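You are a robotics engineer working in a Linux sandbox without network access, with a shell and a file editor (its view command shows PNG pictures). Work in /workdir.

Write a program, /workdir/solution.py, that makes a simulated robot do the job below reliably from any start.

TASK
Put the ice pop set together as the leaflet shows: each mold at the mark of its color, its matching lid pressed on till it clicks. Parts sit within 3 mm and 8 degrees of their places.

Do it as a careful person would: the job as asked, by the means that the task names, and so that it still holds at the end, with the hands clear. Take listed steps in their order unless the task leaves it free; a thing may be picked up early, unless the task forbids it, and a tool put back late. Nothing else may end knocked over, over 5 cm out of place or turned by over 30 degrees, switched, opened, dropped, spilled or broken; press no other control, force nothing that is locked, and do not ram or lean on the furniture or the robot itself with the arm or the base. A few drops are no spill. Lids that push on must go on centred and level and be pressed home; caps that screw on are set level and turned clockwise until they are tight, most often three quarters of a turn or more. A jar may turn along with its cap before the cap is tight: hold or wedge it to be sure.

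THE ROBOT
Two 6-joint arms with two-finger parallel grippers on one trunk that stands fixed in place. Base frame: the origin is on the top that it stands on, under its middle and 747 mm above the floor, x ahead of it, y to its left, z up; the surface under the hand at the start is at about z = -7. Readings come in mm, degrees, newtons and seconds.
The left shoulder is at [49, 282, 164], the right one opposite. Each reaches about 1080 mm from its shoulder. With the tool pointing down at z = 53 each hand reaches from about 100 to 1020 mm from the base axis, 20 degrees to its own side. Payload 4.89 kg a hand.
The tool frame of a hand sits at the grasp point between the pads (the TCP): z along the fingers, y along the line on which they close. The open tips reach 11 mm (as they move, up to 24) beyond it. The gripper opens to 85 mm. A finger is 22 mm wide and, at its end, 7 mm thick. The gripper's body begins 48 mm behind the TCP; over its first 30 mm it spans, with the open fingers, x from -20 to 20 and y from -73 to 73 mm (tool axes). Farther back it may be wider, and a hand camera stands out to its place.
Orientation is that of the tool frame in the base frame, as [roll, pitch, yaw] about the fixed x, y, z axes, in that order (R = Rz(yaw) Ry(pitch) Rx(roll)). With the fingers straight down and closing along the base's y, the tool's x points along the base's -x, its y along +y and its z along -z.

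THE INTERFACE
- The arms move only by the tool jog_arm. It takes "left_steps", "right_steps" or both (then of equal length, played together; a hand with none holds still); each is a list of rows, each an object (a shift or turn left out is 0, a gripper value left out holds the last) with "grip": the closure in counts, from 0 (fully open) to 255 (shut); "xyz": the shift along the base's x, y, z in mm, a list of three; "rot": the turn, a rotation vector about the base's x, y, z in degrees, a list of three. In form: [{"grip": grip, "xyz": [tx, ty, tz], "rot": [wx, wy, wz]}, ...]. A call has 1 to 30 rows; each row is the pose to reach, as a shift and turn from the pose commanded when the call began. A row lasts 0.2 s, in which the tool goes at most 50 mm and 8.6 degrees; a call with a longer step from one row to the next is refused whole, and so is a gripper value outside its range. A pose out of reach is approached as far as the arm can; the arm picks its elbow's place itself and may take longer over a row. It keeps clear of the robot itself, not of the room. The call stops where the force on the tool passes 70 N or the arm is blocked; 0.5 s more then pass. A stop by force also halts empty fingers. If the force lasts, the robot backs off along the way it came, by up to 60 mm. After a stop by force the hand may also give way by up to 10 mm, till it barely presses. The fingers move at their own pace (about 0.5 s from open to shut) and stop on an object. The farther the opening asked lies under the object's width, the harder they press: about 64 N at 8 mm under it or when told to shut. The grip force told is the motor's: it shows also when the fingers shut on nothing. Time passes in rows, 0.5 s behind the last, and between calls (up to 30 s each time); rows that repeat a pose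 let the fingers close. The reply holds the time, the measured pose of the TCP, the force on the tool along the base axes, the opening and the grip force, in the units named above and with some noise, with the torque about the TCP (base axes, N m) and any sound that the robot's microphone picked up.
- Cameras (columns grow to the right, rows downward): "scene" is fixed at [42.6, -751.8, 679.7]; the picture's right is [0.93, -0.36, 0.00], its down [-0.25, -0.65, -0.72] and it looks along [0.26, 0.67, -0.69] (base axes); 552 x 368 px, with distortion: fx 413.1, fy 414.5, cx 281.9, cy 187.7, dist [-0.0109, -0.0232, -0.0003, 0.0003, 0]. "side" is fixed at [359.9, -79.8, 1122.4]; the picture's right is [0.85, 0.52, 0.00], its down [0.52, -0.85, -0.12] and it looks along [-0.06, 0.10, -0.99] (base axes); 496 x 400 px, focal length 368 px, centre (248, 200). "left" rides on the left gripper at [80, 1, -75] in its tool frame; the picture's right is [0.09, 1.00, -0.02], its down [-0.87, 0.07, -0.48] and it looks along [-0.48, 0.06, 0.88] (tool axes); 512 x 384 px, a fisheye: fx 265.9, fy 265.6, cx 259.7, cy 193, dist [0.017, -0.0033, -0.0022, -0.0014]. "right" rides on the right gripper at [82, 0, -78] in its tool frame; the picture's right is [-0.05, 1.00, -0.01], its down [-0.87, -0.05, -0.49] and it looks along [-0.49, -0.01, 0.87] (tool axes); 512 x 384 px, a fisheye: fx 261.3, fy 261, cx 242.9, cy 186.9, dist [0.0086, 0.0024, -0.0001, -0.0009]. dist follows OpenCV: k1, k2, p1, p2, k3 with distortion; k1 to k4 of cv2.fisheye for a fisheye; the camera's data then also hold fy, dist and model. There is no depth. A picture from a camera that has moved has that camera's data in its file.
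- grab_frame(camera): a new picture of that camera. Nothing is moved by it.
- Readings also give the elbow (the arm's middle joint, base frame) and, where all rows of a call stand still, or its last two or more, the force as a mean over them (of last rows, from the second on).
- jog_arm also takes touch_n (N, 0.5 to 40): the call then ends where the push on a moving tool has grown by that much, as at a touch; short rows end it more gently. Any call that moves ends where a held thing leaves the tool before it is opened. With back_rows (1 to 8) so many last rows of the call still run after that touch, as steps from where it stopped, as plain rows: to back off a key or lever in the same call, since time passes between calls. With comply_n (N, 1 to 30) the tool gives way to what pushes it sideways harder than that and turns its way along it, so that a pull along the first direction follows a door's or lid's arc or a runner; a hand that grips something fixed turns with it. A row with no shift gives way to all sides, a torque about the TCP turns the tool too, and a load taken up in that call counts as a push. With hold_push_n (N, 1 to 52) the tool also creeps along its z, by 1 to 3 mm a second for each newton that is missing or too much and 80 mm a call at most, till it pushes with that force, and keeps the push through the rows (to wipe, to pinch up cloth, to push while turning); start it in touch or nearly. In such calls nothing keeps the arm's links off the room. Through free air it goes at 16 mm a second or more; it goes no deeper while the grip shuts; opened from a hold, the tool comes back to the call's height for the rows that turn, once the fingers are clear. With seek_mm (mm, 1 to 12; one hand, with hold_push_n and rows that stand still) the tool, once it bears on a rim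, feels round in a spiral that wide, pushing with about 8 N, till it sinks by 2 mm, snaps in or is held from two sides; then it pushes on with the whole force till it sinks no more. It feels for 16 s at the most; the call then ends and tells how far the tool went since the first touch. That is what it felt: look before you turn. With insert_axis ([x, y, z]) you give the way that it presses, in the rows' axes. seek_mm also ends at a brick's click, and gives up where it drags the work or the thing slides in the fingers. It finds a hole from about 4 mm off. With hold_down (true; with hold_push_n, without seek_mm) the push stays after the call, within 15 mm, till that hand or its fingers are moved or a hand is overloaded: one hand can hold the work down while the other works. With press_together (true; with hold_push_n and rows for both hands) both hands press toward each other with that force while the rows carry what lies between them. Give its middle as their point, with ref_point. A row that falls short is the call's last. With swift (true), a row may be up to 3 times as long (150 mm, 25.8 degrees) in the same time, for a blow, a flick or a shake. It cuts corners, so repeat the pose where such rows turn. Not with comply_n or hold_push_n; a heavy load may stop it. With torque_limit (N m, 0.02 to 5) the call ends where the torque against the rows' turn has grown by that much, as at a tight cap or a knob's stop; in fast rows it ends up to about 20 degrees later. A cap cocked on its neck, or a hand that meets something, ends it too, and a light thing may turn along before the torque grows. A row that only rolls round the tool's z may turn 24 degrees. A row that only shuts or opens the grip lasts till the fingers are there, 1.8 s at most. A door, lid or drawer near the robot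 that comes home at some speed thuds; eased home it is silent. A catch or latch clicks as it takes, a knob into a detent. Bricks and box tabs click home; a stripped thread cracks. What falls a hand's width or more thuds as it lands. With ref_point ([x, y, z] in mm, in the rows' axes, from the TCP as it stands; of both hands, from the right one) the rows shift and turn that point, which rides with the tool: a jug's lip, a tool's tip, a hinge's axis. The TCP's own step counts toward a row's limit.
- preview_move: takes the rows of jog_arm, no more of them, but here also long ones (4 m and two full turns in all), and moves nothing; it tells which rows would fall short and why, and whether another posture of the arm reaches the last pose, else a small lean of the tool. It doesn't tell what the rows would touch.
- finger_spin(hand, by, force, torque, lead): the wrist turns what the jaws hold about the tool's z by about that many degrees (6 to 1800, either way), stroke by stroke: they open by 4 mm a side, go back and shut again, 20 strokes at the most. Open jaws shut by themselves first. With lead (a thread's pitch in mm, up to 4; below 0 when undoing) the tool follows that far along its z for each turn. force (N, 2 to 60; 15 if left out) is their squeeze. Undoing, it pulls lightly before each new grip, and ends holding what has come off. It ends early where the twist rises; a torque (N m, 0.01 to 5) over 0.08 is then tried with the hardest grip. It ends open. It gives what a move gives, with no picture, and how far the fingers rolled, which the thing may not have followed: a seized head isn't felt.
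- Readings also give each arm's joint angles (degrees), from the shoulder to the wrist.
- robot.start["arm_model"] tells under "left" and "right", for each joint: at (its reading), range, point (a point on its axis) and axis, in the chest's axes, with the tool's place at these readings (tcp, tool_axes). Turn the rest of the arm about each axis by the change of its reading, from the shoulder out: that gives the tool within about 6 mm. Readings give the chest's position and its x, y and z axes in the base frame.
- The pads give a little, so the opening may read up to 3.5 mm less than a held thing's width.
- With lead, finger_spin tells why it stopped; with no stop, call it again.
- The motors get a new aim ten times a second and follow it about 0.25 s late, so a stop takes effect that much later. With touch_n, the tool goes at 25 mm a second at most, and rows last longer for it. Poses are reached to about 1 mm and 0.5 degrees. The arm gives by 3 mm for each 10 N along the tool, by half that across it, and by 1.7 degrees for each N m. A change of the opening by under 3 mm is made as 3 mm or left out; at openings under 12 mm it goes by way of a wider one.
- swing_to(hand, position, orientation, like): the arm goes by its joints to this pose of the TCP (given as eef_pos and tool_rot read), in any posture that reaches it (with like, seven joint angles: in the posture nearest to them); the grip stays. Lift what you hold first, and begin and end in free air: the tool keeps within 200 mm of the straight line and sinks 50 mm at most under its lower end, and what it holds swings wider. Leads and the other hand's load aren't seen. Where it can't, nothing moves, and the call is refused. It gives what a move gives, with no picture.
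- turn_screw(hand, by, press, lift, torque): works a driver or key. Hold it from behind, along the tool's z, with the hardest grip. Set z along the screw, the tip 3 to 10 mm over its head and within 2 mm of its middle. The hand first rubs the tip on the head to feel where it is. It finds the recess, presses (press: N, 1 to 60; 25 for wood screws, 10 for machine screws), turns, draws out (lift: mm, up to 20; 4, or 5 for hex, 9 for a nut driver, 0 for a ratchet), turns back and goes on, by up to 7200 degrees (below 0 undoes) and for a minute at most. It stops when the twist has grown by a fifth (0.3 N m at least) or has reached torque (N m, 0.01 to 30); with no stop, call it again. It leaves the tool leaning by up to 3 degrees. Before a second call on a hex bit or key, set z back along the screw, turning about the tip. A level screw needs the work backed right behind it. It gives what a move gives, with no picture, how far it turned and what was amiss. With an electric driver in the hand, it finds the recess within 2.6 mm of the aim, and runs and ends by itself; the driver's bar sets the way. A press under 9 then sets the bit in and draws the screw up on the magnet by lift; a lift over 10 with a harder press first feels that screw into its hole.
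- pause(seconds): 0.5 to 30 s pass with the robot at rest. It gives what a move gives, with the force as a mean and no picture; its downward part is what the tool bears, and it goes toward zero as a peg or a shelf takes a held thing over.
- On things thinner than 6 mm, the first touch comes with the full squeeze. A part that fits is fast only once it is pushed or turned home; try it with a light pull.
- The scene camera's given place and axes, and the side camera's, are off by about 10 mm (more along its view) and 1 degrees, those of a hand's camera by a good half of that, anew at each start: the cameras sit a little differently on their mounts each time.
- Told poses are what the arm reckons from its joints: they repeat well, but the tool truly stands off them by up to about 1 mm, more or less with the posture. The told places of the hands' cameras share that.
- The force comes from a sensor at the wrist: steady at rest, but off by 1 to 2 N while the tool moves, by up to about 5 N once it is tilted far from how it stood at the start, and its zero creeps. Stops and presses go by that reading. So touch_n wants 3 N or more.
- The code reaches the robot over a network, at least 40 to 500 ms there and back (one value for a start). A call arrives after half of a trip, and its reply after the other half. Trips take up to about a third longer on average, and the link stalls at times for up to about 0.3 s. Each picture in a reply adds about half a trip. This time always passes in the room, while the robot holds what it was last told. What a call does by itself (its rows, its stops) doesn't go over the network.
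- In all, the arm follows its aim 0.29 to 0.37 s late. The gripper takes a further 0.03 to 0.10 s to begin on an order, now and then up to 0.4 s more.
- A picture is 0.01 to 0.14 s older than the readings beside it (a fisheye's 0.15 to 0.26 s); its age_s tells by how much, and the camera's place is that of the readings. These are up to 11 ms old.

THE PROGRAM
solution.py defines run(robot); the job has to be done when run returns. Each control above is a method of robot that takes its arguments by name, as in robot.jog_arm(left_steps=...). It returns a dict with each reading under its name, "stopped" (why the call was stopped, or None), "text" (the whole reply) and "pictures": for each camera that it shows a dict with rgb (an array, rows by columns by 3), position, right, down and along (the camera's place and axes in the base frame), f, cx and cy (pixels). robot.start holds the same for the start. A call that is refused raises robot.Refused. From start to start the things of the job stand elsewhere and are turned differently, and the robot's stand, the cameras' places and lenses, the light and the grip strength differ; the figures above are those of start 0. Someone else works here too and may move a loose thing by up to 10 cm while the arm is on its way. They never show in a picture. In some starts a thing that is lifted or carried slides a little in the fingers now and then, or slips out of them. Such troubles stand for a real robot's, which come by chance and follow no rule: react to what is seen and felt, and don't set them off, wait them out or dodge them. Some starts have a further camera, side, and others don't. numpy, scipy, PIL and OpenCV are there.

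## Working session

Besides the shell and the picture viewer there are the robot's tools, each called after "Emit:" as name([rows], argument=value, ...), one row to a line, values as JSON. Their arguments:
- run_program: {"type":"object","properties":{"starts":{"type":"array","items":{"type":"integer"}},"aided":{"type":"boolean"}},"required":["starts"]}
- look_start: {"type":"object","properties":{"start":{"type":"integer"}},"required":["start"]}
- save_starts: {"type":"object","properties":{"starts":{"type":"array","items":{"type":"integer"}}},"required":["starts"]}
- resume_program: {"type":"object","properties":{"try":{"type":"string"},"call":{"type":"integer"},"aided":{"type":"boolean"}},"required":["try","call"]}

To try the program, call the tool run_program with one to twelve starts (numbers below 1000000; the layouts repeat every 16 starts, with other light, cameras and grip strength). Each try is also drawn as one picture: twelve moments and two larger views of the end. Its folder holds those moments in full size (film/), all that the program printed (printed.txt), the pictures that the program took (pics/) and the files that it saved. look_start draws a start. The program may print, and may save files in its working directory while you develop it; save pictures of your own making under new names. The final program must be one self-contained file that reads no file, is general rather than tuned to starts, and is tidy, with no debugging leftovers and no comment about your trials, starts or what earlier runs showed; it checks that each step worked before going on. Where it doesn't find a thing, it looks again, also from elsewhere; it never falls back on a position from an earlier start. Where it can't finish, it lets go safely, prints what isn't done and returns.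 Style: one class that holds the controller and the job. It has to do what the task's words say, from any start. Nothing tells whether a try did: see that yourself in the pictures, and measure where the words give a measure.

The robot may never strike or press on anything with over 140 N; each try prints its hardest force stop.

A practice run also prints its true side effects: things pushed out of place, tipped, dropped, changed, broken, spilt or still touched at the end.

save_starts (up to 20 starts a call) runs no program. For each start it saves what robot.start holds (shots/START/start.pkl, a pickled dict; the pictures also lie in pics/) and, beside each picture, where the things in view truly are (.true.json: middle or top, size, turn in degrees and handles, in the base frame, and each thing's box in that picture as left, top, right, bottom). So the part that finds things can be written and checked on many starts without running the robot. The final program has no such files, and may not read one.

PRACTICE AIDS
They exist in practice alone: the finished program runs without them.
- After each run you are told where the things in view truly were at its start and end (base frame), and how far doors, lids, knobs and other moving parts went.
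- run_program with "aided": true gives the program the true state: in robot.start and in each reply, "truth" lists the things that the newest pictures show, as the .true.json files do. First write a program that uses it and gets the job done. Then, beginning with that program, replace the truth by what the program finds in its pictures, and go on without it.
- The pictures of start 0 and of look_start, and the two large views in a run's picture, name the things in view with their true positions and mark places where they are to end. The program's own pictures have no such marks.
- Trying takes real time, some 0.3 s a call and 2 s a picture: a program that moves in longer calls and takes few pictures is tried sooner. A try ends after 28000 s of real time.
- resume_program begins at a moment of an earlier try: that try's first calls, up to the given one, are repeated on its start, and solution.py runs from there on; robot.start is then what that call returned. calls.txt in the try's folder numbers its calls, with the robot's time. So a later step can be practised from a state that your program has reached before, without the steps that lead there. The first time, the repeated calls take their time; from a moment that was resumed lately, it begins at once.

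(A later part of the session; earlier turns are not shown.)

Emit:
run_program(starts=[0,1,18,3,4,5,7,8,9,12,13,14], aided=true)

```text
start 0: the program ran to its end; ended at 76 s after 51 calls; force stops 0; side effects: none; picture: runs/006_start0/film.png
truly, at the start (base frame, mm): ice pop stand middle [286.0, -5.0, 29.0], turned -71.0 degrees; mold frame middle [456.0, 69.0, 13.0], turned -64.0 degrees; ice pop mold middle [218.0, 254.0, 8.0], turned -89.0 degrees; ice pop mold middle [156.0, 163.0, 8.0], turned -113.0 degrees; ice pop mold middle [185.0, 371.0, 8.0], turned -84.0 degrees; ice pop mold middle [316.0, 443.0, 8.0], turned -63.0 degrees; ice pop mold middle [346.0, 216.0, 8.0], turned -77.0 degrees; ice pop mold middle [341.0, 310.0, 8.0], turned -90.0 degrees; stick lid middle [432.0, -420.0, 12.0], turned 136.0 degrees; stick lid middle [511.0, -242.0, 12.0], turned 16.0 degrees; stick lid middle [310.0, -232.0, 51.0], turned 101.0 degrees; stick lid middle [216.0, -438.0, 12.0], turned 147.0 degrees; stick lid middle [612.0, -295.0, 12.0], turned -55.0 degrees; stick lid middle [249.0, -243.0, 51.0], turned 101.0 degrees; ice pop set leaflet middle [673.0, 63.0, 124.0], turned -78.0 degrees; drying block middle [318.0, -275.0, 22.0], turned -79.0 degrees
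truly, at the end (base frame, mm): ice pop stand middle [286.0, -5.0, 29.0], turned -71.0 degrees; mold frame middle [456.0, 69.0, 13.0], turned -64.0 degrees; ice pop mold middle [218.0, 254.0, 8.0], turned -89.0 degrees; ice pop mold middle [156.0, 163.0, 8.0], turned -113.0 degrees; ice pop mold middle [185.0, 371.0, 8.0], turned -84.0 degrees; ice pop mold middle [316.0, 443.0, 8.0], turned -63.0 degrees; ice pop mold middle [346.0, 216.0, 8.0], turned -77.0 degrees; ice pop mold middle [341.0, 310.0, 8.0], turned -90.0 degrees; stick lid middle [432.0, -420.0, 12.0], turned 136.0 degrees; stick lid middle [511.0, -242.0, 12.0], turned 16.0 degrees; stick lid middle [310.0, -232.0, 51.0], turned 101.0 degrees; stick lid middle [216.0, -438.0, 12.0], turned 147.0 degrees; stick lid middle [612.0, -295.0, 12.0], turned -55.0 degrees; stick lid middle [249.0, -243.0, 51.0], turned 101.0 degrees; drying block middle [318.0, -275.0, 22.0], turned -79.0 degrees; ice pop set leaflet middle [673.0, 63.0, 124.0], turned -78.0 degrees
[8] scale 1.0006 worst 0.66 [[455.6, 69.3, 13.0, -64.5]]
[8] scale 1.0089 worst 0.63 [[455.9, 68.7, 13.3, -64.0]]
[8, 8] scale 1.0051 worst 0.66 [[455.6, 69.3, 13.0, -64.5], [455.9, 68.7, 13.2, -64.1]]
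table -6.7 cpu 1.80866172

start 1: the program ran to its end; ended at 80 s after 51 calls; force stops 0; side effects: none; picture: runs/006_start1/film.png
truly, at the start (base frame, mm): ice pop stand middle [230.0, -51.0, 29.0], turned 154.0 degrees; mold frame middle [491.0, -16.0, 14.0], turned -79.0 degrees; ice pop mold middle [405.0, 271.0, 9.0], turned -95.0 degrees; ice pop mold middle [191.0, 183.0, 9.0], turned 107.0 degrees; ice pop mold middle [164.0, 306.0, 9.0], turned -71.0 degrees; ice pop mold middle [415.0, 163.0, 9.0], turned 104.0 degrees; ice pop mold middle [304.0, 151.0, 9.0], turned 76.0 degrees; ice pop mold middle [354.0, 435.0, 9.0], turned 84.0 degrees; stick lid middle [463.0, -492.0, 13.0], turned -1.0 degrees; stick lid middle [456.0, -235.0, 51.0], turned -77.0 degrees; stick lid middle [234.0, -248.0, 13.0], turned 170.0 degrees; stick lid middle [338.0, -426.0, 13.0], turned -83.0 degrees; stick lid middle [527.0, -295.0, 13.0], turned -14.0 degrees; stick lid middle [396.0, -243.0, 51.0], turned 98.0 degrees; drying block middle [402.0, -285.0, 23.0], turned -82.0 degrees; ice pop set leaflet middle [706.0, -73.0, 129.0], turned -91.0 degrees
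truly, at the end (base frame, mm): ice pop stand middle [230.0, -51.0, 29.0], turned 154.0 degrees; mold frame middle [491.0, -16.0, 14.0], turned -79.0 degrees; ice pop mold middle [405.0, 271.0, 9.0], turned -95.0 degrees; ice pop mold middle [191.0, 183.0, 9.0], turned 107.0 degrees; ice pop mold middle [164.0, 306.0, 9.0], turned -71.0 degrees; ice pop mold middle [415.0, 163.0, 9.0], turned 104.0 degrees; ice pop mold middle [304.0, 151.0, 9.0], turned 76.0 degrees; ice pop mold middle [354.0, 435.0, 9.0], turned 84.0 degrees; stick lid middle [463.0, -492.0, 13.0], turned -1.0 degrees; stick lid middle [456.0, -235.0, 51.0], turned -77.0 degrees; stick lid middle [234.0, -248.0, 13.0], turned 170.0 degrees; stick lid middle [338.0, -426.0, 13.0], turned -83.0 degrees; stick lid middle [527.0, -295.0, 13.0], turned -14.0 degrees; stick lid middle [396.0, -243.0, 51.0], turned 98.0 degrees; drying block middle [402.0, -285.0, 23.0], turned -82.0 degrees
[8] scale 0.9680 worst 0.40 [[491.5, -15.5, 14.6, 100.8]]
[8] scale 0.9704 worst 0.30 [[490.6, -16.1, 13.7, 101.0]]
[8, 8] scale 0.9692 worst 0.41 [[491.5, -15.5, 14.6, 100.8], [490.6, -16.1, 13.8, 101.0]]
table -4.9 cpu 1.812667199

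start 18: the program ran to its end; ended at 90 s after 51 calls; force stops 0; side effects: none; picture: runs/006_start18/film.png
truly, at the start (base frame, mm): ice pop stand middle [205.0, 33.0, 32.0], turned -3.0 degrees; mold frame middle [448.0, -75.0, 16.0], turned -77.0 degrees; ice pop mold middle [272.0, 322.0, 11.0], turned -133.0 degrees; ice pop mold middle [447.0, 137.0, 11.0], turned -88.0 degrees; ice pop mold middle [334.0, 425.0, 11.0], turned -90.0 degrees; ice pop mold middle [543.0, 395.0, 11.0], turned -74.0 degrees; ice pop mold middle [216.0, 236.0, 11.0], turned -115.0 degrees; ice pop mold middle [417.0, 296.0, 11.0], turned -79.0 degrees; stick lid middle [346.0, -400.0, 25.0], turned 30.0 degrees; stick lid middle [467.0, -250.0, 15.0], turned 78.0 degrees; stick lid middle [252.0, -162.0, 25.0], turned -8.0 degrees; stick lid middle [34.0, -167.0, 15.0], turned 133.0 degrees; stick lid middle [380.0, -455.0, 15.0], turned 53.0 degrees; stick lid middle [295.0, -237.0, 54.0], turned 88.0 degrees; ice pop set leaflet middle [667.0, -95.0, 131.0], turned -97.0 degrees; drying block middle [294.0, -282.0, 25.0], turned -92.0 degrees
truly, at the end (base frame, mm): ice pop stand middle [205.0, 33.0, 32.0], turned -3.0 degrees; mold frame middle [448.0, -75.0, 16.0], turned -77.0 degrees; ice pop mold middle [272.0, 322.0, 11.0], turned -133.0 degrees; ice pop mold middle [447.0, 137.0, 11.0], turned -88.0 degrees; ice pop mold middle [334.0, 425.0, 11.0], turned -90.0 degrees; ice pop mold middle [543.0, 395.0, 11.0], turned -74.0 degrees; ice pop mold middle [216.0, 236.0, 11.0], turned -115.0 degrees; ice pop mold middle [417.0, 296.0, 11.0], turned -79.0 degrees; stick lid middle [346.0, -400.0, 25.0], turned 30.0 degrees; stick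 lid middle [467.0, -250.0, 15.0], turned 78.0 degrees; stick lid middle [252.0, -162.0, 25.0], turned -8.0 degrees; stick lid middle [34.0, -167.0, 15.0], turned 133.0 degrees; stick lid middle [380.0, -455.0, 15.0], turned 53.0 degrees; stick lid middle [295.0, -237.0, 54.0], turned 88.0 degrees; drying block middle [294.0, -282.0, 25.0], turned -92.0 degrees; ice pop set leaflet middle [667.0, -95.0, 131.0], turned -97.0 degrees
[8] scale 1.0120 worst 0.28 [[448.3, -74.7, 17.0, -77.5]]
[8] scale 1.0129 worst 0.33 [[447.8, -75.3, 16.4, -76.8]]
[8, 8] scale 1.0125 worst 0.33 [[448.3, -74.7, 16.9, -77.5], [447.8, -75.3, 16.4, -76.8]]
table -3.3 cpu 1.792435579

start 3: the program ran to its end; ended at 92 s after 51 calls; force stops 0; side effects: none; picture: runs/006_start3/film.png
truly, at the start (base frame, mm): ice pop stand middle [253.0, -18.0, 31.0], turned -176.0 degrees; mold frame middle [486.0, -1.0, 16.0], turned -110.0 degrees; ice pop mold middle [473.0, 391.0, 11.0], turned -131.0 degrees; ice pop mold middle [352.0, 412.0, 11.0], turned -113.0 degrees; ice pop mold middle [487.0, 292.0, 11.0], turned -85.0 degrees; ice pop mold middle [342.0, 233.0, 11.0], turned -80.0 degrees; ice pop mold middle [495.0, 197.0, 11.0], turned -88.0 degrees; ice pop mold middle [316.0, 325.0, 11.0], turned -84.0 degrees; stick lid middle [350.0, -436.0, 15.0], turned -101.0 degrees; stick lid middle [574.0, -310.0, 15.0], turned 127.0 degrees; stick lid middle [224.0, -188.0, 15.0], turned -89.0 degrees; stick lid middle [124.0, -179.0, 15.0], turned 123.0 degrees; stick lid middle [381.0, -353.0, 51.0], turned 95.0 degrees; stick lid middle [432.0, -196.0, 15.0], turned 92.0 degrees; drying block middle [320.0, -317.0, 24.0], turned -85.0 degrees; ice pop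 set leaflet middle [699.0, -39.0, 121.0], turned -101.0 degrees
truly, at the end (base frame, mm): ice pop stand middle [253.0, -18.0, 31.0], turned -176.0 degrees; mold frame middle [486.0, -1.0, 16.0], turned -110.0 degrees; ice pop mold middle [473.0, 391.0, 11.0], turned -131.0 degrees; ice pop mold middle [352.0, 412.0, 11.0], turned -113.0 degrees; ice pop mold middle [487.0, 292.0, 11.0], turned -85.0 degrees; ice pop mold middle [342.0, 233.0, 11.0], turned -80.0 degrees; ice pop mold middle [495.0, 197.0, 11.0], turned -88.0 degrees; ice pop mold middle [316.0, 325.0, 11.0], turned -84.0 degrees; stick lid middle [350.0, -436.0, 15.0], turned -101.0 degrees; stick lid middle [574.0, -310.0, 15.0], turned 127.0 degrees; stick lid middle [224.0, -188.0, 15.0], turned -89.0 degrees; stick lid middle [124.0, -179.0, 15.0], turned 123.0 degrees; stick lid middle [381.0, -353.0, 51.0], turned 95.0 degrees; stick lid middle [432.0, -196.0, 15.0], turned 92.0 degrees; drying block middle [320.0, -317.0, 24.0], turned -85.0 degrees
[8] scale 0.9306 worst 0.18 [[485.1, -1.0, 16.2, 70.2]]
[8] scale 0.9287 worst 0.16 [[485.8, -0.5, 15.9, 70.4]]
[8, 8] scale 0.9296 worst 0.18 [[485.1, -1.0, 16.3, 70.2], [485.8, -0.5, 15.9, 70.4]]
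table -2.2 cpu 1.8925457

start 4: the program ran to its end; ended at 79 s after 51 calls; force stops 0; side effects: none; picture: runs/006_start4/film.png
truly, at the start (base frame, mm): ice pop stand middle [235.0, 27.0, 31.0], turned 86.0 degrees; mold frame middle [453.0, 14.0, 15.0], turned -96.0 degrees; ice pop mold middle [528.0, 213.0, 10.0], turned -77.0 degrees; ice pop mold middle [366.0, 246.0, 10.0], turned 107.0 degrees; ice pop mold middle [339.0, 478.0, 10.0], turned -84.0 degrees; ice pop mold middle [431.0, 356.0, 10.0], turned -59.0 degrees; ice pop mold middle [257.0, 224.0, 10.0], turned 89.0 degrees; ice pop mold middle [256.0, 352.0, 10.0], turned -83.0 degrees; stick lid middle [253.0, -376.0, 14.0], turned -75.0 degrees; stick lid middle [484.0, -265.0, 14.0], turned -69.0 degrees; stick lid middle [173.0, -154.0, 14.0], turned 160.0 degrees; stick lid middle [72.0, -250.0, 14.0], turned 89.0 degrees; stick lid middle [406.0, -324.0, 14.0], turned -55.0 degrees; stick lid middle [306.0, -173.0, 52.0], turned 72.0 degrees; ice pop set leaflet middle [666.0, -6.0, 122.0], turned -100.0 degrees; drying block middle [293.0, -214.0, 24.0], turned -108.0 degrees
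truly, at the end (base frame, mm): ice pop stand middle [235.0, 27.0, 31.0], turned 86.0 degrees; mold frame middle [453.0, 14.0, 15.0], turned -96.0 degrees; ice pop mold middle [528.0, 213.0, 10.0], turned -77.0 degrees; ice pop mold middle [366.0, 246.0, 10.0], turned 107.0 degrees; ice pop mold middle [339.0, 478.0, 10.0], turned -84.0 degrees; ice pop mold middle [431.0, 356.0, 10.0], turned -59.0 degrees; ice pop mold middle [257.0, 224.0, 10.0], turned 89.0 degrees; ice pop mold middle [256.0, 352.0, 10.0], turned -83.0 degrees; stick lid middle [253.0, -376.0, 14.0], turned -75.0 degrees; stick lid middle [484.0, -265.0, 14.0], turned -69.0 degrees; stick lid middle [173.0, -154.0, 14.0], turned 160.0 degrees; stick lid middle [72.0, -250.0, 14.0], turned 89.0 degrees; stick lid middle [406.0, -324.0, 14.0], turned -55.0 degrees; stick lid middle [306.0, -173.0, 52.0], turned 72.0 degrees; drying block middle [293.0, -214.0, 24.0], turned -108.0 degrees
[8] scale 0.9737 worst 0.31 [[452.1, 14.6, 15.7, -96.3]]
[8] scale 0.9790 worst 0.26 [[452.6, 14.4, 15.5, -95.6]]
[8, 8] scale 0.9764 worst 0.31 [[452.1, 14.6, 15.7, -96.3], [452.6, 14.4, 15.5, -95.6]]
table -3.6 cpu 1.814786679

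start 5: the program ran to its end; ended at 95 s after 51 calls; force stops 0; side effects: none; picture: runs/006_start5/film.png
truly, at the start (base frame, mm): ice pop stand middle [310.0, 87.0, 37.0], turned -92.0 degrees; mold frame middle [483.0, 72.0, 21.0], turned -94.0 degrees; ice pop mold middle [359.0, 349.0, 16.0], turned -95.0 degrees; ice pop mold middle [285.0, 274.0, 16.0], turned -84.0 degrees; ice pop mold middle [468.0, 489.0, 16.0], turned -63.0 degrees; ice pop mold middle [321.0, 452.0, 16.0], turned -67.0 degrees; ice pop mold middle [486.0, 248.0, 16.0], turned -92.0 degrees; ice pop mold middle [478.0, 376.0, 16.0], turned -56.0 degrees; stick lid middle [392.0, -347.0, 60.0], turned 96.0 degrees; stick lid middle [447.0, -123.0, 20.0], turned 140.0 degrees; stick lid middle [168.0, -133.0, 20.0], turned 17.0 degrees; stick lid middle [199.0, -324.0, 20.0], turned 30.0 degrees; stick lid middle [456.0, -339.0, 60.0], turned 96.0 degrees; stick lid middle [266.0, -118.0, 20.0], turned -102.0 degrees; drying block middle [387.0, -301.0, 30.0], turned -84.0 degrees; ice pop set leaflet middle [707.0, 44.0, 141.0], turned -92.0 degrees
truly, at the end (base frame, mm): ice pop stand middle [310.0, 87.0, 37.0], turned -92.0 degrees; mold frame middle [483.0, 72.0, 21.0], turned -94.0 degrees; ice pop mold middle [359.0, 349.0, 16.0], turned -95.0 degrees; ice pop mold middle [285.0, 274.0, 16.0], turned -84.0 degrees; ice pop mold middle [468.0, 489.0, 16.0], turned -63.0 degrees; ice pop mold middle [321.0, 452.0, 16.0], turned -67.0 degrees; ice pop mold middle [486.0, 248.0, 16.0], turned -92.0 degrees; ice pop mold middle [478.0, 376.0, 16.0], turned -56.0 degrees; stick lid middle [392.0, -347.0, 60.0], turned 96.0 degrees; stick lid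 middle [447.0, -123.0, 20.0], turned 140.0 degrees; stick lid middle [168.0, -133.0, 20.0], turned 17.0 degrees; stick lid middle [199.0, -324.0, 20.0], turned 30.0 degrees; stick lid middle [456.0, -339.0, 60.0], turned 96.0 degrees; stick lid middle [266.0, -118.0, 20.0], turned -102.0 degrees; drying block middle [387.0, -301.0, 30.0], turned -84.0 degrees; ice pop set leaflet middle [707.0, 44.0, 141.0], turned -92.0 degrees
[8] scale 1.0363 worst 0.18 [[483.2, 72.4, 21.1, -94.1]]
[8] scale 1.0348 worst 0.31 [[482.1, 72.6, 20.8, -94.0]]
[8, 8] scale 1.0354 worst 0.31 [[483.2, 72.4, 21.1, -94.1], [482.1, 72.6, 20.8, -94.0]]
table 0.6 cpu 1.84418908

start 7: the program ran to its end; ended at 65 s after 34 calls; force stops 0; side effects: none; picture: runs/006_start7/film.png
truly, at the start (base frame, mm): ice pop stand middle [231.0, -71.0, 24.0], turned -3.0 degrees; mold frame middle [438.0, -52.0, 9.0], turned 88.0 degrees; ice pop mold middle [430.0, 232.0, 4.0], turned -82.0 degrees; ice pop mold middle [479.0, 125.0, 4.0], turned -120.0 degrees; ice pop mold middle [272.0, 392.0, 4.0], turned -110.0 degrees; ice pop mold middle [254.0, 150.0, 4.0], turned 55.0 degrees; ice pop mold middle [180.0, 271.0, 4.0], turned 82.0 degrees; ice pop mold middle [397.0, 375.0, 4.0], turned -118.0 degrees; stick lid middle [306.0, -392.0, 44.0], turned -90.0 degrees; stick lid middle [512.0, -243.0, 8.0], turned 147.0 degrees; stick lid middle [248.0, -382.0, 44.0], turned 80.0 degrees; stick lid middle [262.0, -301.0, 44.0], turned 74.0 degrees; stick lid middle [495.0, -367.0, 8.0], turned -120.0 degrees; stick lid middle [355.0, -227.0, 8.0], turned -102.0 degrees; ice pop set leaflet middle [687.0, -35.0, 120.0], turned -92.0 degrees; drying block middle [313.0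, -351.0, 17.0], turned -100.0 degrees
truly, at the end (base frame, mm): ice pop stand middle [231.0, -71.0, 24.0], turned -3.0 degrees; mold frame middle [438.0, -52.0, 9.0], turned 88.0 degrees; ice pop mold middle [430.0, 232.0, 4.0], turned -82.0 degrees; ice pop mold middle [479.0, 125.0, 4.0], turned -120.0 degrees; ice pop mold middle [272.0, 392.0, 4.0], turned -110.0 degrees; ice pop mold middle [254.0, 150.0, 4.0], turned 55.0 degrees; ice pop mold middle [180.0, 271.0, 4.0], turned 82.0 degrees; ice pop mold middle [397.0, 375.0, 4.0], turned -118.0 degrees; stick lid middle [306.0, -392.0, 44.0], turned -90.0 degrees; stick lid middle [512.0, -243.0, 8.0], turned 147.0 degrees; stick lid middle [248.0, -382.0, 44.0], turned 80.0 degrees; stick lid middle [262.0, -301.0, 44.0], turned 74.0 degrees; stick lid middle [495.0, -367.0, 8.0], turned -120.0 degrees; stick lid middle [355.0, -227.0, 8.0], turned -102.0 degrees; drying block middle [313.0, -351.0, 17.0], turned -100.0 degrees
[8] scale 0.9415 worst 0.28 [[438.0, -50.3, 9.3, -92.4]]
Traceback (most recent call last):
  File "solution.py", line 747, in run
    j.calibrate(); n=len(j.views); print('table %.1f'%j.table,'cpu',time.process_time())
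    ~~~~~~~~~~~^^
  File "solution.py", line 707, in calibrate
    self.read_marks(hand)
    ~~~~~~~~~~~~~~~^^^^^^
  File "solution.py", line 659, in read_marks
    raise RuntimeError("the frame's marks aren't found")
RuntimeError: the frame's marks aren't found

start 8: the program ran to its end; ended at 81 s after 51 calls; force stops 0; side effects: none; picture: runs/006_start8/film.png
truly, at the start (base frame, mm): ice pop stand middle [289.0, 29.0, 25.0], turned -12.0 degrees; mold frame middle [514.0, -13.0, 10.0], turned -89.0 degrees; ice pop mold middle [250.0, 427.0, 5.0], turned -114.0 degrees; ice pop mold middle [264.0, 218.0, 5.0], turned -82.0 degrees; ice pop mold middle [521.0, 149.0, 5.0], turned -85.0 degrees; ice pop mold middle [499.0, 428.0, 5.0], turned -81.0 degrees; ice pop mold middle [568.0, 245.0, 5.0], turned -108.0 degrees; ice pop mold middle [380.0, 254.0, 5.0], turned -91.0 degrees; stick lid middle [477.0, -423.0, 9.0], turned -144.0 degrees; stick lid middle [457.0, -204.0, 45.0], turned 53.0 degrees; stick lid middle [82.0, -131.0, 9.0], turned -71.0 degrees; stick lid middle [191.0, -376.0, 9.0], turned -158.0 degrees; stick lid middle [506.0, -235.0, 45.0], turned 58.0 degrees; stick lid middle [463.0, -305.0, 45.0], turned -122.0 degrees; ice pop set leaflet middle [703.0, -27.0, 131.0], turned -92.0 degrees; drying block middle [435.0, -239.0, 18.0], turned -122.0 degrees
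truly, at the end (base frame, mm): ice pop stand middle [289.0, 29.0, 25.0], turned -12.0 degrees; mold frame middle [514.0, -13.0, 10.0], turned -89.0 degrees; ice pop mold middle [250.0, 427.0, 5.0], turned -114.0 degrees; ice pop mold middle [264.0, 218.0, 5.0], turned -82.0 degrees; ice pop mold middle [521.0, 149.0, 5.0], turned -85.0 degrees; ice pop mold middle [499.0, 428.0, 5.0], turned -81.0 degrees; ice pop mold middle [568.0, 245.0, 5.0], turned -108.0 degrees; ice pop mold middle [380.0, 254.0, 5.0], turned -91.0 degrees; stick lid middle [477.0, -423.0, 9.0], turned -144.0 degrees; stick lid middle [457.0, -204.0, 45.0], turned 53.0 degrees; stick lid middle [82.0, -131.0, 9.0], turned -71.0 degrees; stick lid middle [191.0, -376.0, 9.0], turned -158.0 degrees; stick lid middle [506.0, -235.0, 45.0], turned 58.0 degrees; stick lid middle [463.0, -305.0, 45.0], turned -122.0 degrees; drying block middle [435.0, -239.0, 18.0], turned -122.0 degrees
[8] scale 0.9387 worst 0.34 [[513.2, -13.0, 9.7, -89.1]]
[8] scale 0.9420 worst 0.29 [[513.9, -13.3, 9.8, -89.1]]
[8, 8] scale 0.9402 worst 0.34 [[513.2, -13.0, 9.7, -89.1], [513.9, -13.3, 9.8, -89.1]]
table -8.8 cpu 1.844270299

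start 9: the program ran to its end; ended at 84 s after 51 calls; force stops 0; side effects: none; picture: runs/006_start9/film.png
truly, at the start (base frame, mm): ice pop stand middle [218.0, 31.0, 34.0], turned 77.0 degrees; mold frame middle [415.0, -19.0, 17.0], turned 75.0 degrees; ice pop mold middle [424.0, 352.0, 12.0], turned -87.0 degrees; ice pop mold middle [203.0, 288.0, 12.0], turned -140.0 degrees; ice pop mold middle [226.0, 512.0, 12.0], turned -87.0 degrees; ice pop mold middle [424.0, 459.0, 12.0], turned -111.0 degrees; ice pop mold middle [484.0, 182.0, 12.0], turned -83.0 degrees; ice pop mold middle [216.0, 394.0, 12.0], turned -85.0 degrees; stick lid middle [172.0, -283.0, 57.0], turned -103.0 degrees; stick lid middle [378.0, -190.0, 16.0], turned 57.0 degrees; stick lid middle [68.0, -226.0, 16.0], turned 10.0 degrees; stick lid middle [258.0, -205.0, 57.0], turned 84.0 degrees; stick lid middle [411.0, -374.0, 16.0], turned 154.0 degrees; stick lid middle [237.0, -298.0, 57.0], turned 77.0 degrees; ice pop set leaflet middle [639.0, -32.0, 136.0], turned -103.0 degrees; drying block middle [247.0, -252.0, 27.0], turned -103.0 degrees
truly, at the end (base frame, mm): ice pop stand middle [218.0, 31.0, 34.0], turned 77.0 degrees; mold frame middle [415.0, -19.0, 17.0], turned 75.0 degrees; ice pop mold middle [424.0, 352.0, 12.0], turned -87.0 degrees; ice pop mold middle [203.0, 288.0, 12.0], turned -140.0 degrees; ice pop mold middle [226.0, 512.0, 12.0], turned -87.0 degrees; ice pop mold middle [424.0, 459.0, 12.0], turned -111.0 degrees; ice pop mold middle [484.0, 182.0, 12.0], turned -83.0 degrees; ice pop mold middle [216.0, 394.0, 12.0], turned -85.0 degrees; stick lid middle [178.0, -283.0, 57.0], turned -101.0 degrees; stick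 lid middle [378.0, -190.0, 16.0], turned 57.0 degrees; stick lid middle [68.0, -226.0, 16.0], turned 10.0 degrees; stick lid middle [262.0, -205.0, 57.0], turned 84.0 degrees; stick lid middle [411.0, -374.0, 16.0], turned 154.0 degrees; stick lid middle [241.0, -298.0, 57.0], turned 78.0 degrees; drying block middle [253.0, -251.0, 27.0], turned -102.0 degrees
[8] scale 1.0739 worst 0.36 [[414.6, -19.2, 17.5, -105.2]]
[8] scale 1.0696 worst 0.24 [[414.3, -19.4, 17.1, -105.2]]
[8, 8] scale 1.0715 worst 0.36 [[414.6, -19.2, 17.5, -105.2], [414.3, -19.4, 17.1, -105.1]]
table -3.8 cpu 1.86469808

start 12: the program ran to its end; ended at 79 s after 55 calls; force stops 0; side effects: none; picture: runs/006_start12/film.png
truly, at the start (base frame, mm): ice pop stand middle [231.0, 102.0, 27.0], turned -20.0 degrees; mold frame middle [469.0, 139.0, 11.0], turned -107.0 degrees; ice pop mold middle [426.0, 351.0, 6.0], turned -103.0 degrees; ice pop mold middle [287.0, 276.0, 6.0], turned -71.0 degrees; ice pop mold middle [274.0, 425.0, 6.0], turned 62.0 degrees; ice pop mold middle [397.0, 429.0, 6.0], turned 85.0 degrees; ice pop mold middle [533.0, 433.0, 6.0], turned 84.0 degrees; ice pop mold middle [280.0, 534.0, 6.0], turned 82.0 degrees; stick lid middle [380.0, -210.0, 48.0], turned 92.0 degrees; stick lid middle [521.0, -75.0, 10.0], turned -138.0 degrees; stick lid middle [162.0, -104.0, 10.0], turned -178.0 degrees; stick lid middle [196.0, -236.0, 10.0], turned 159.0 degrees; stick lid middle [608.0, -150.0, 10.0], turned -175.0 degrees; stick lid middle [415.0, -43.0, 10.0], turned -52.0 degrees; drying block middle [379.0, -167.0, 20.0], turned -88.0 degrees; ice pop set leaflet middle [720.0, 173.0, 118.0], turned -90.0 degrees
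truly, at the end (base frame, mm): ice pop stand middle [231.0, 102.0, 27.0], turned -20.0 degrees; mold frame middle [469.0, 139.0, 11.0], turned -107.0 degrees; ice pop mold middle [426.0, 351.0, 6.0], turned -103.0 degrees; ice pop mold middle [287.0, 276.0, 6.0], turned -71.0 degrees; ice pop mold middle [274.0, 425.0, 6.0], turned 62.0 degrees; ice pop mold middle [397.0, 429.0, 6.0], turned 85.0 degrees; ice pop mold middle [533.0, 433.0, 6.0], turned 84.0 degrees; ice pop mold middle [280.0, 534.0, 6.0], turned 82.0 degrees; stick lid middle [380.0, -210.0, 48.0], turned 92.0 degrees; stick lid middle [521.0, -75.0, 10.0], turned -138.0 degrees; stick lid middle [162.0, -104.0, 10.0], turned -178.0 degrees; stick lid middle [196.0, -236.0, 10.0], turned 159.0 degrees; stick lid middle [608.0, -150.0, 10.0], turned -175.0 degrees; stick lid middle [415.0, -43.0, 10.0], turned -52.0 degrees; drying block middle [379.0, -167.0, 20.0], turned -88.0 degrees; ice pop set leaflet middle [720.0, 173.0, 118.0], turned -90.0 degrees
[8] scale 0.9848 worst 0.39 [[469.0, 139.6, 12.2, 73.4]]
[8] scale 0.9780 worst 0.31 [[468.5, 140.1, 11.4, 73.3]]
[8, 8] scale 0.9812 worst 0.39 [[469.0, 139.6, 12.2, 73.4], [468.5, 140.1, 11.3, 73.3]]
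table -7.6 cpu 1.93346306

start 13: the program ran to its end; ended at 87 s after 51 calls; force stops 0; side effects: none; picture: runs/006_start13/film.png
truly, at the start (base frame, mm): ice pop stand middle [233.0, -58.0, 33.0], turned -121.0 degrees; mold frame middle [478.0, -61.0, 17.0], turned -99.0 degrees; ice pop mold middle [303.0, 186.0, 12.0], turned 87.0 degrees; ice pop mold middle [489.0, 147.0, 12.0], turned -62.0 degrees; ice pop mold middle [204.0, 311.0, 12.0], turned -98.0 degrees; ice pop mold middle [487.0, 384.0, 12.0], turned -104.0 degrees; ice pop mold middle [524.0, 260.0, 12.0], turned 94.0 degrees; ice pop mold middle [335.0, 262.0, 12.0], turned -84.0 degrees; stick lid middle [290.0, -565.0, 16.0], turned 38.0 degrees; stick lid middle [416.0, -275.0, 16.0], turned 67.0 degrees; stick lid middle [303.0, -314.0, 56.0], turned 89.0 degrees; stick lid middle [233.0, -447.0, 56.0], turned -49.0 degrees; stick lid middle [550.0, -329.0, 16.0], turned 156.0 degrees; stick lid middle [238.0, -313.0, 56.0], turned 89.0 degrees; ice pop set leaflet middle [700.0, -55.0, 129.0], turned -94.0 degrees; drying block middle [302.0, -359.0, 26.0], turned -91.0 degrees
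truly, at the end (base frame, mm): ice pop stand middle [233.0, -58.0, 33.0], turned -121.0 degrees; mold frame middle [478.0, -61.0, 17.0], turned -99.0 degrees; ice pop mold middle [303.0, 186.0, 12.0], turned 87.0 degrees; ice pop mold middle [489.0, 147.0, 12.0], turned -62.0 degrees; ice pop mold middle [204.0, 311.0, 12.0], turned -98.0 degrees; ice pop mold middle [487.0, 384.0, 12.0], turned -104.0 degrees; ice pop mold middle [524.0, 260.0, 12.0], turned 94.0 degrees; ice pop mold middle [335.0, 262.0, 12.0], turned -84.0 degrees; stick lid middle [290.0, -565.0, 16.0], turned 38.0 degrees; stick lid middle [416.0, -275.0, 16.0], turned 67.0 degrees; stick lid middle [303.0, -314.0, 56.0], turned 89.0 degrees; stick lid middle [233.0, -447.0, 56.0], turned -49.0 degrees; stick lid middle [550.0, -329.0, 16.0], turned 156.0 degrees; stick lid middle [238.0, -313.0, 56.0], turned 89.0 degrees; drying block middle [302.0, -359.0, 26.0], turned -91.0 degrees
[8] scale 1.0333 worst 0.55 [[478.2, -60.1, 17.7, 79.7]]
[8] scale 1.0357 worst 0.24 [[478.0, -61.1, 17.0, 80.3]]
[8, 8] scale 1.0345 worst 0.55 [[478.2, -60.1, 17.7, 79.7], [478.0, -61.1, 17.0, 80.3]]
table -3.0 cpu 1.790243919

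start 14: the program ran to its end; ended at 52 s after 34 calls; force stops 0; side effects: none; picture: runs/006_start14/film.png
truly, at the start (base frame, mm): ice pop stand middle [194.0, -8.0, 34.0], turned 53.0 degrees; mold frame middle [468.0, -64.0, 18.0], turned -89.0 degrees; ice pop mold middle [450.0, 253.0, 13.0], turned -72.0 degrees; ice pop mold middle [244.0, 375.0, 13.0], turned -86.0 degrees; ice pop mold middle [448.0, 121.0, 13.0], turned 94.0 degrees; ice pop mold middle [585.0, 326.0, 13.0], turned -73.0 degrees; ice pop mold middle [329.0, 196.0, 13.0], turned 67.0 degrees; ice pop mold middle [210.0, 266.0, 13.0], turned -107.0 degrees; stick lid middle [336.0, -543.0, 17.0], turned 22.0 degrees; stick lid middle [561.0, -389.0, 17.0], turned -168.0 degrees; stick lid middle [328.0, -273.0, 55.0], turned 82.0 degrees; stick lid middle [244.0, -390.0, 55.0], turned -147.0 degrees; stick lid middle [444.0, -483.0, 17.0], turned -28.0 degrees; stick lid middle [267.0, -264.0, 55.0], turned 82.0 degrees; ice pop set leaflet middle [701.0, -98.0, 141.0], turned -95.0 degrees; drying block middle [322.0, -316.0, 27.0], turned -98.0 degrees
truly, at the end (base frame, mm): ice pop stand middle [194.0, -8.0, 34.0], turned 53.0 degrees; mold frame middle [468.0, -64.0, 18.0], turned -89.0 degrees; ice pop mold middle [450.0, 253.0, 13.0], turned -72.0 degrees; ice pop mold middle [244.0, 375.0, 13.0], turned -86.0 degrees; ice pop mold middle [448.0, 121.0, 13.0], turned 94.0 degrees; ice pop mold middle [585.0, 326.0, 13.0], turned -73.0 degrees; ice pop mold middle [329.0, 196.0, 13.0], turned 67.0 degrees; ice pop mold middle [210.0, 266.0, 13.0], turned -107.0 degrees; stick lid middle [336.0, -543.0, 17.0], turned 22.0 degrees; stick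 lid middle [561.0, -389.0, 17.0], turned -168.0 degrees; stick lid middle [328.0, -273.0, 55.0], turned 82.0 degrees; stick lid middle [244.0, -390.0, 55.0], turned -147.0 degrees; stick lid middle [444.0, -483.0, 17.0], turned -28.0 degrees; stick lid middle [267.0, -264.0, 55.0], turned 82.0 degrees; drying block middle [322.0, -316.0, 27.0], turned -98.0 degrees
[8] scale 0.9901 worst 0.40 [[467.1, -64.1, 18.8, 91.3]]
Traceback (most recent call last):
  File "solution.py", line 747, in run
    j.calibrate(); n=len(j.views); print('table %.1f'%j.table,'cpu',time.process_time())
    ~~~~~~~~~~~^^
  File "solution.py", line 707, in calibrate
    self.read_marks(hand)
    ~~~~~~~~~~~~~~~^^^^^^
  File "solution.py", line 659, in read_marks
    raise RuntimeError("the frame's marks aren't found")
RuntimeError: the frame's marks aren't found
```

```bash
cd /workdir && ls && wc src/*
```

```text
base.py
cal0.py
cam.py
geo.py
mont.py
pics
runs
shots
solution.py
src
start0
truth.py
v
vs.py
  309  1818 13434 src/10_head.py
  189  1109  9666 src/20_arm.py
  224  1469 12892 src/30_see.py
   15    47   736 src/dev.py
   15    67   853 src/t_survey.py
  752  4510 37581 total
```

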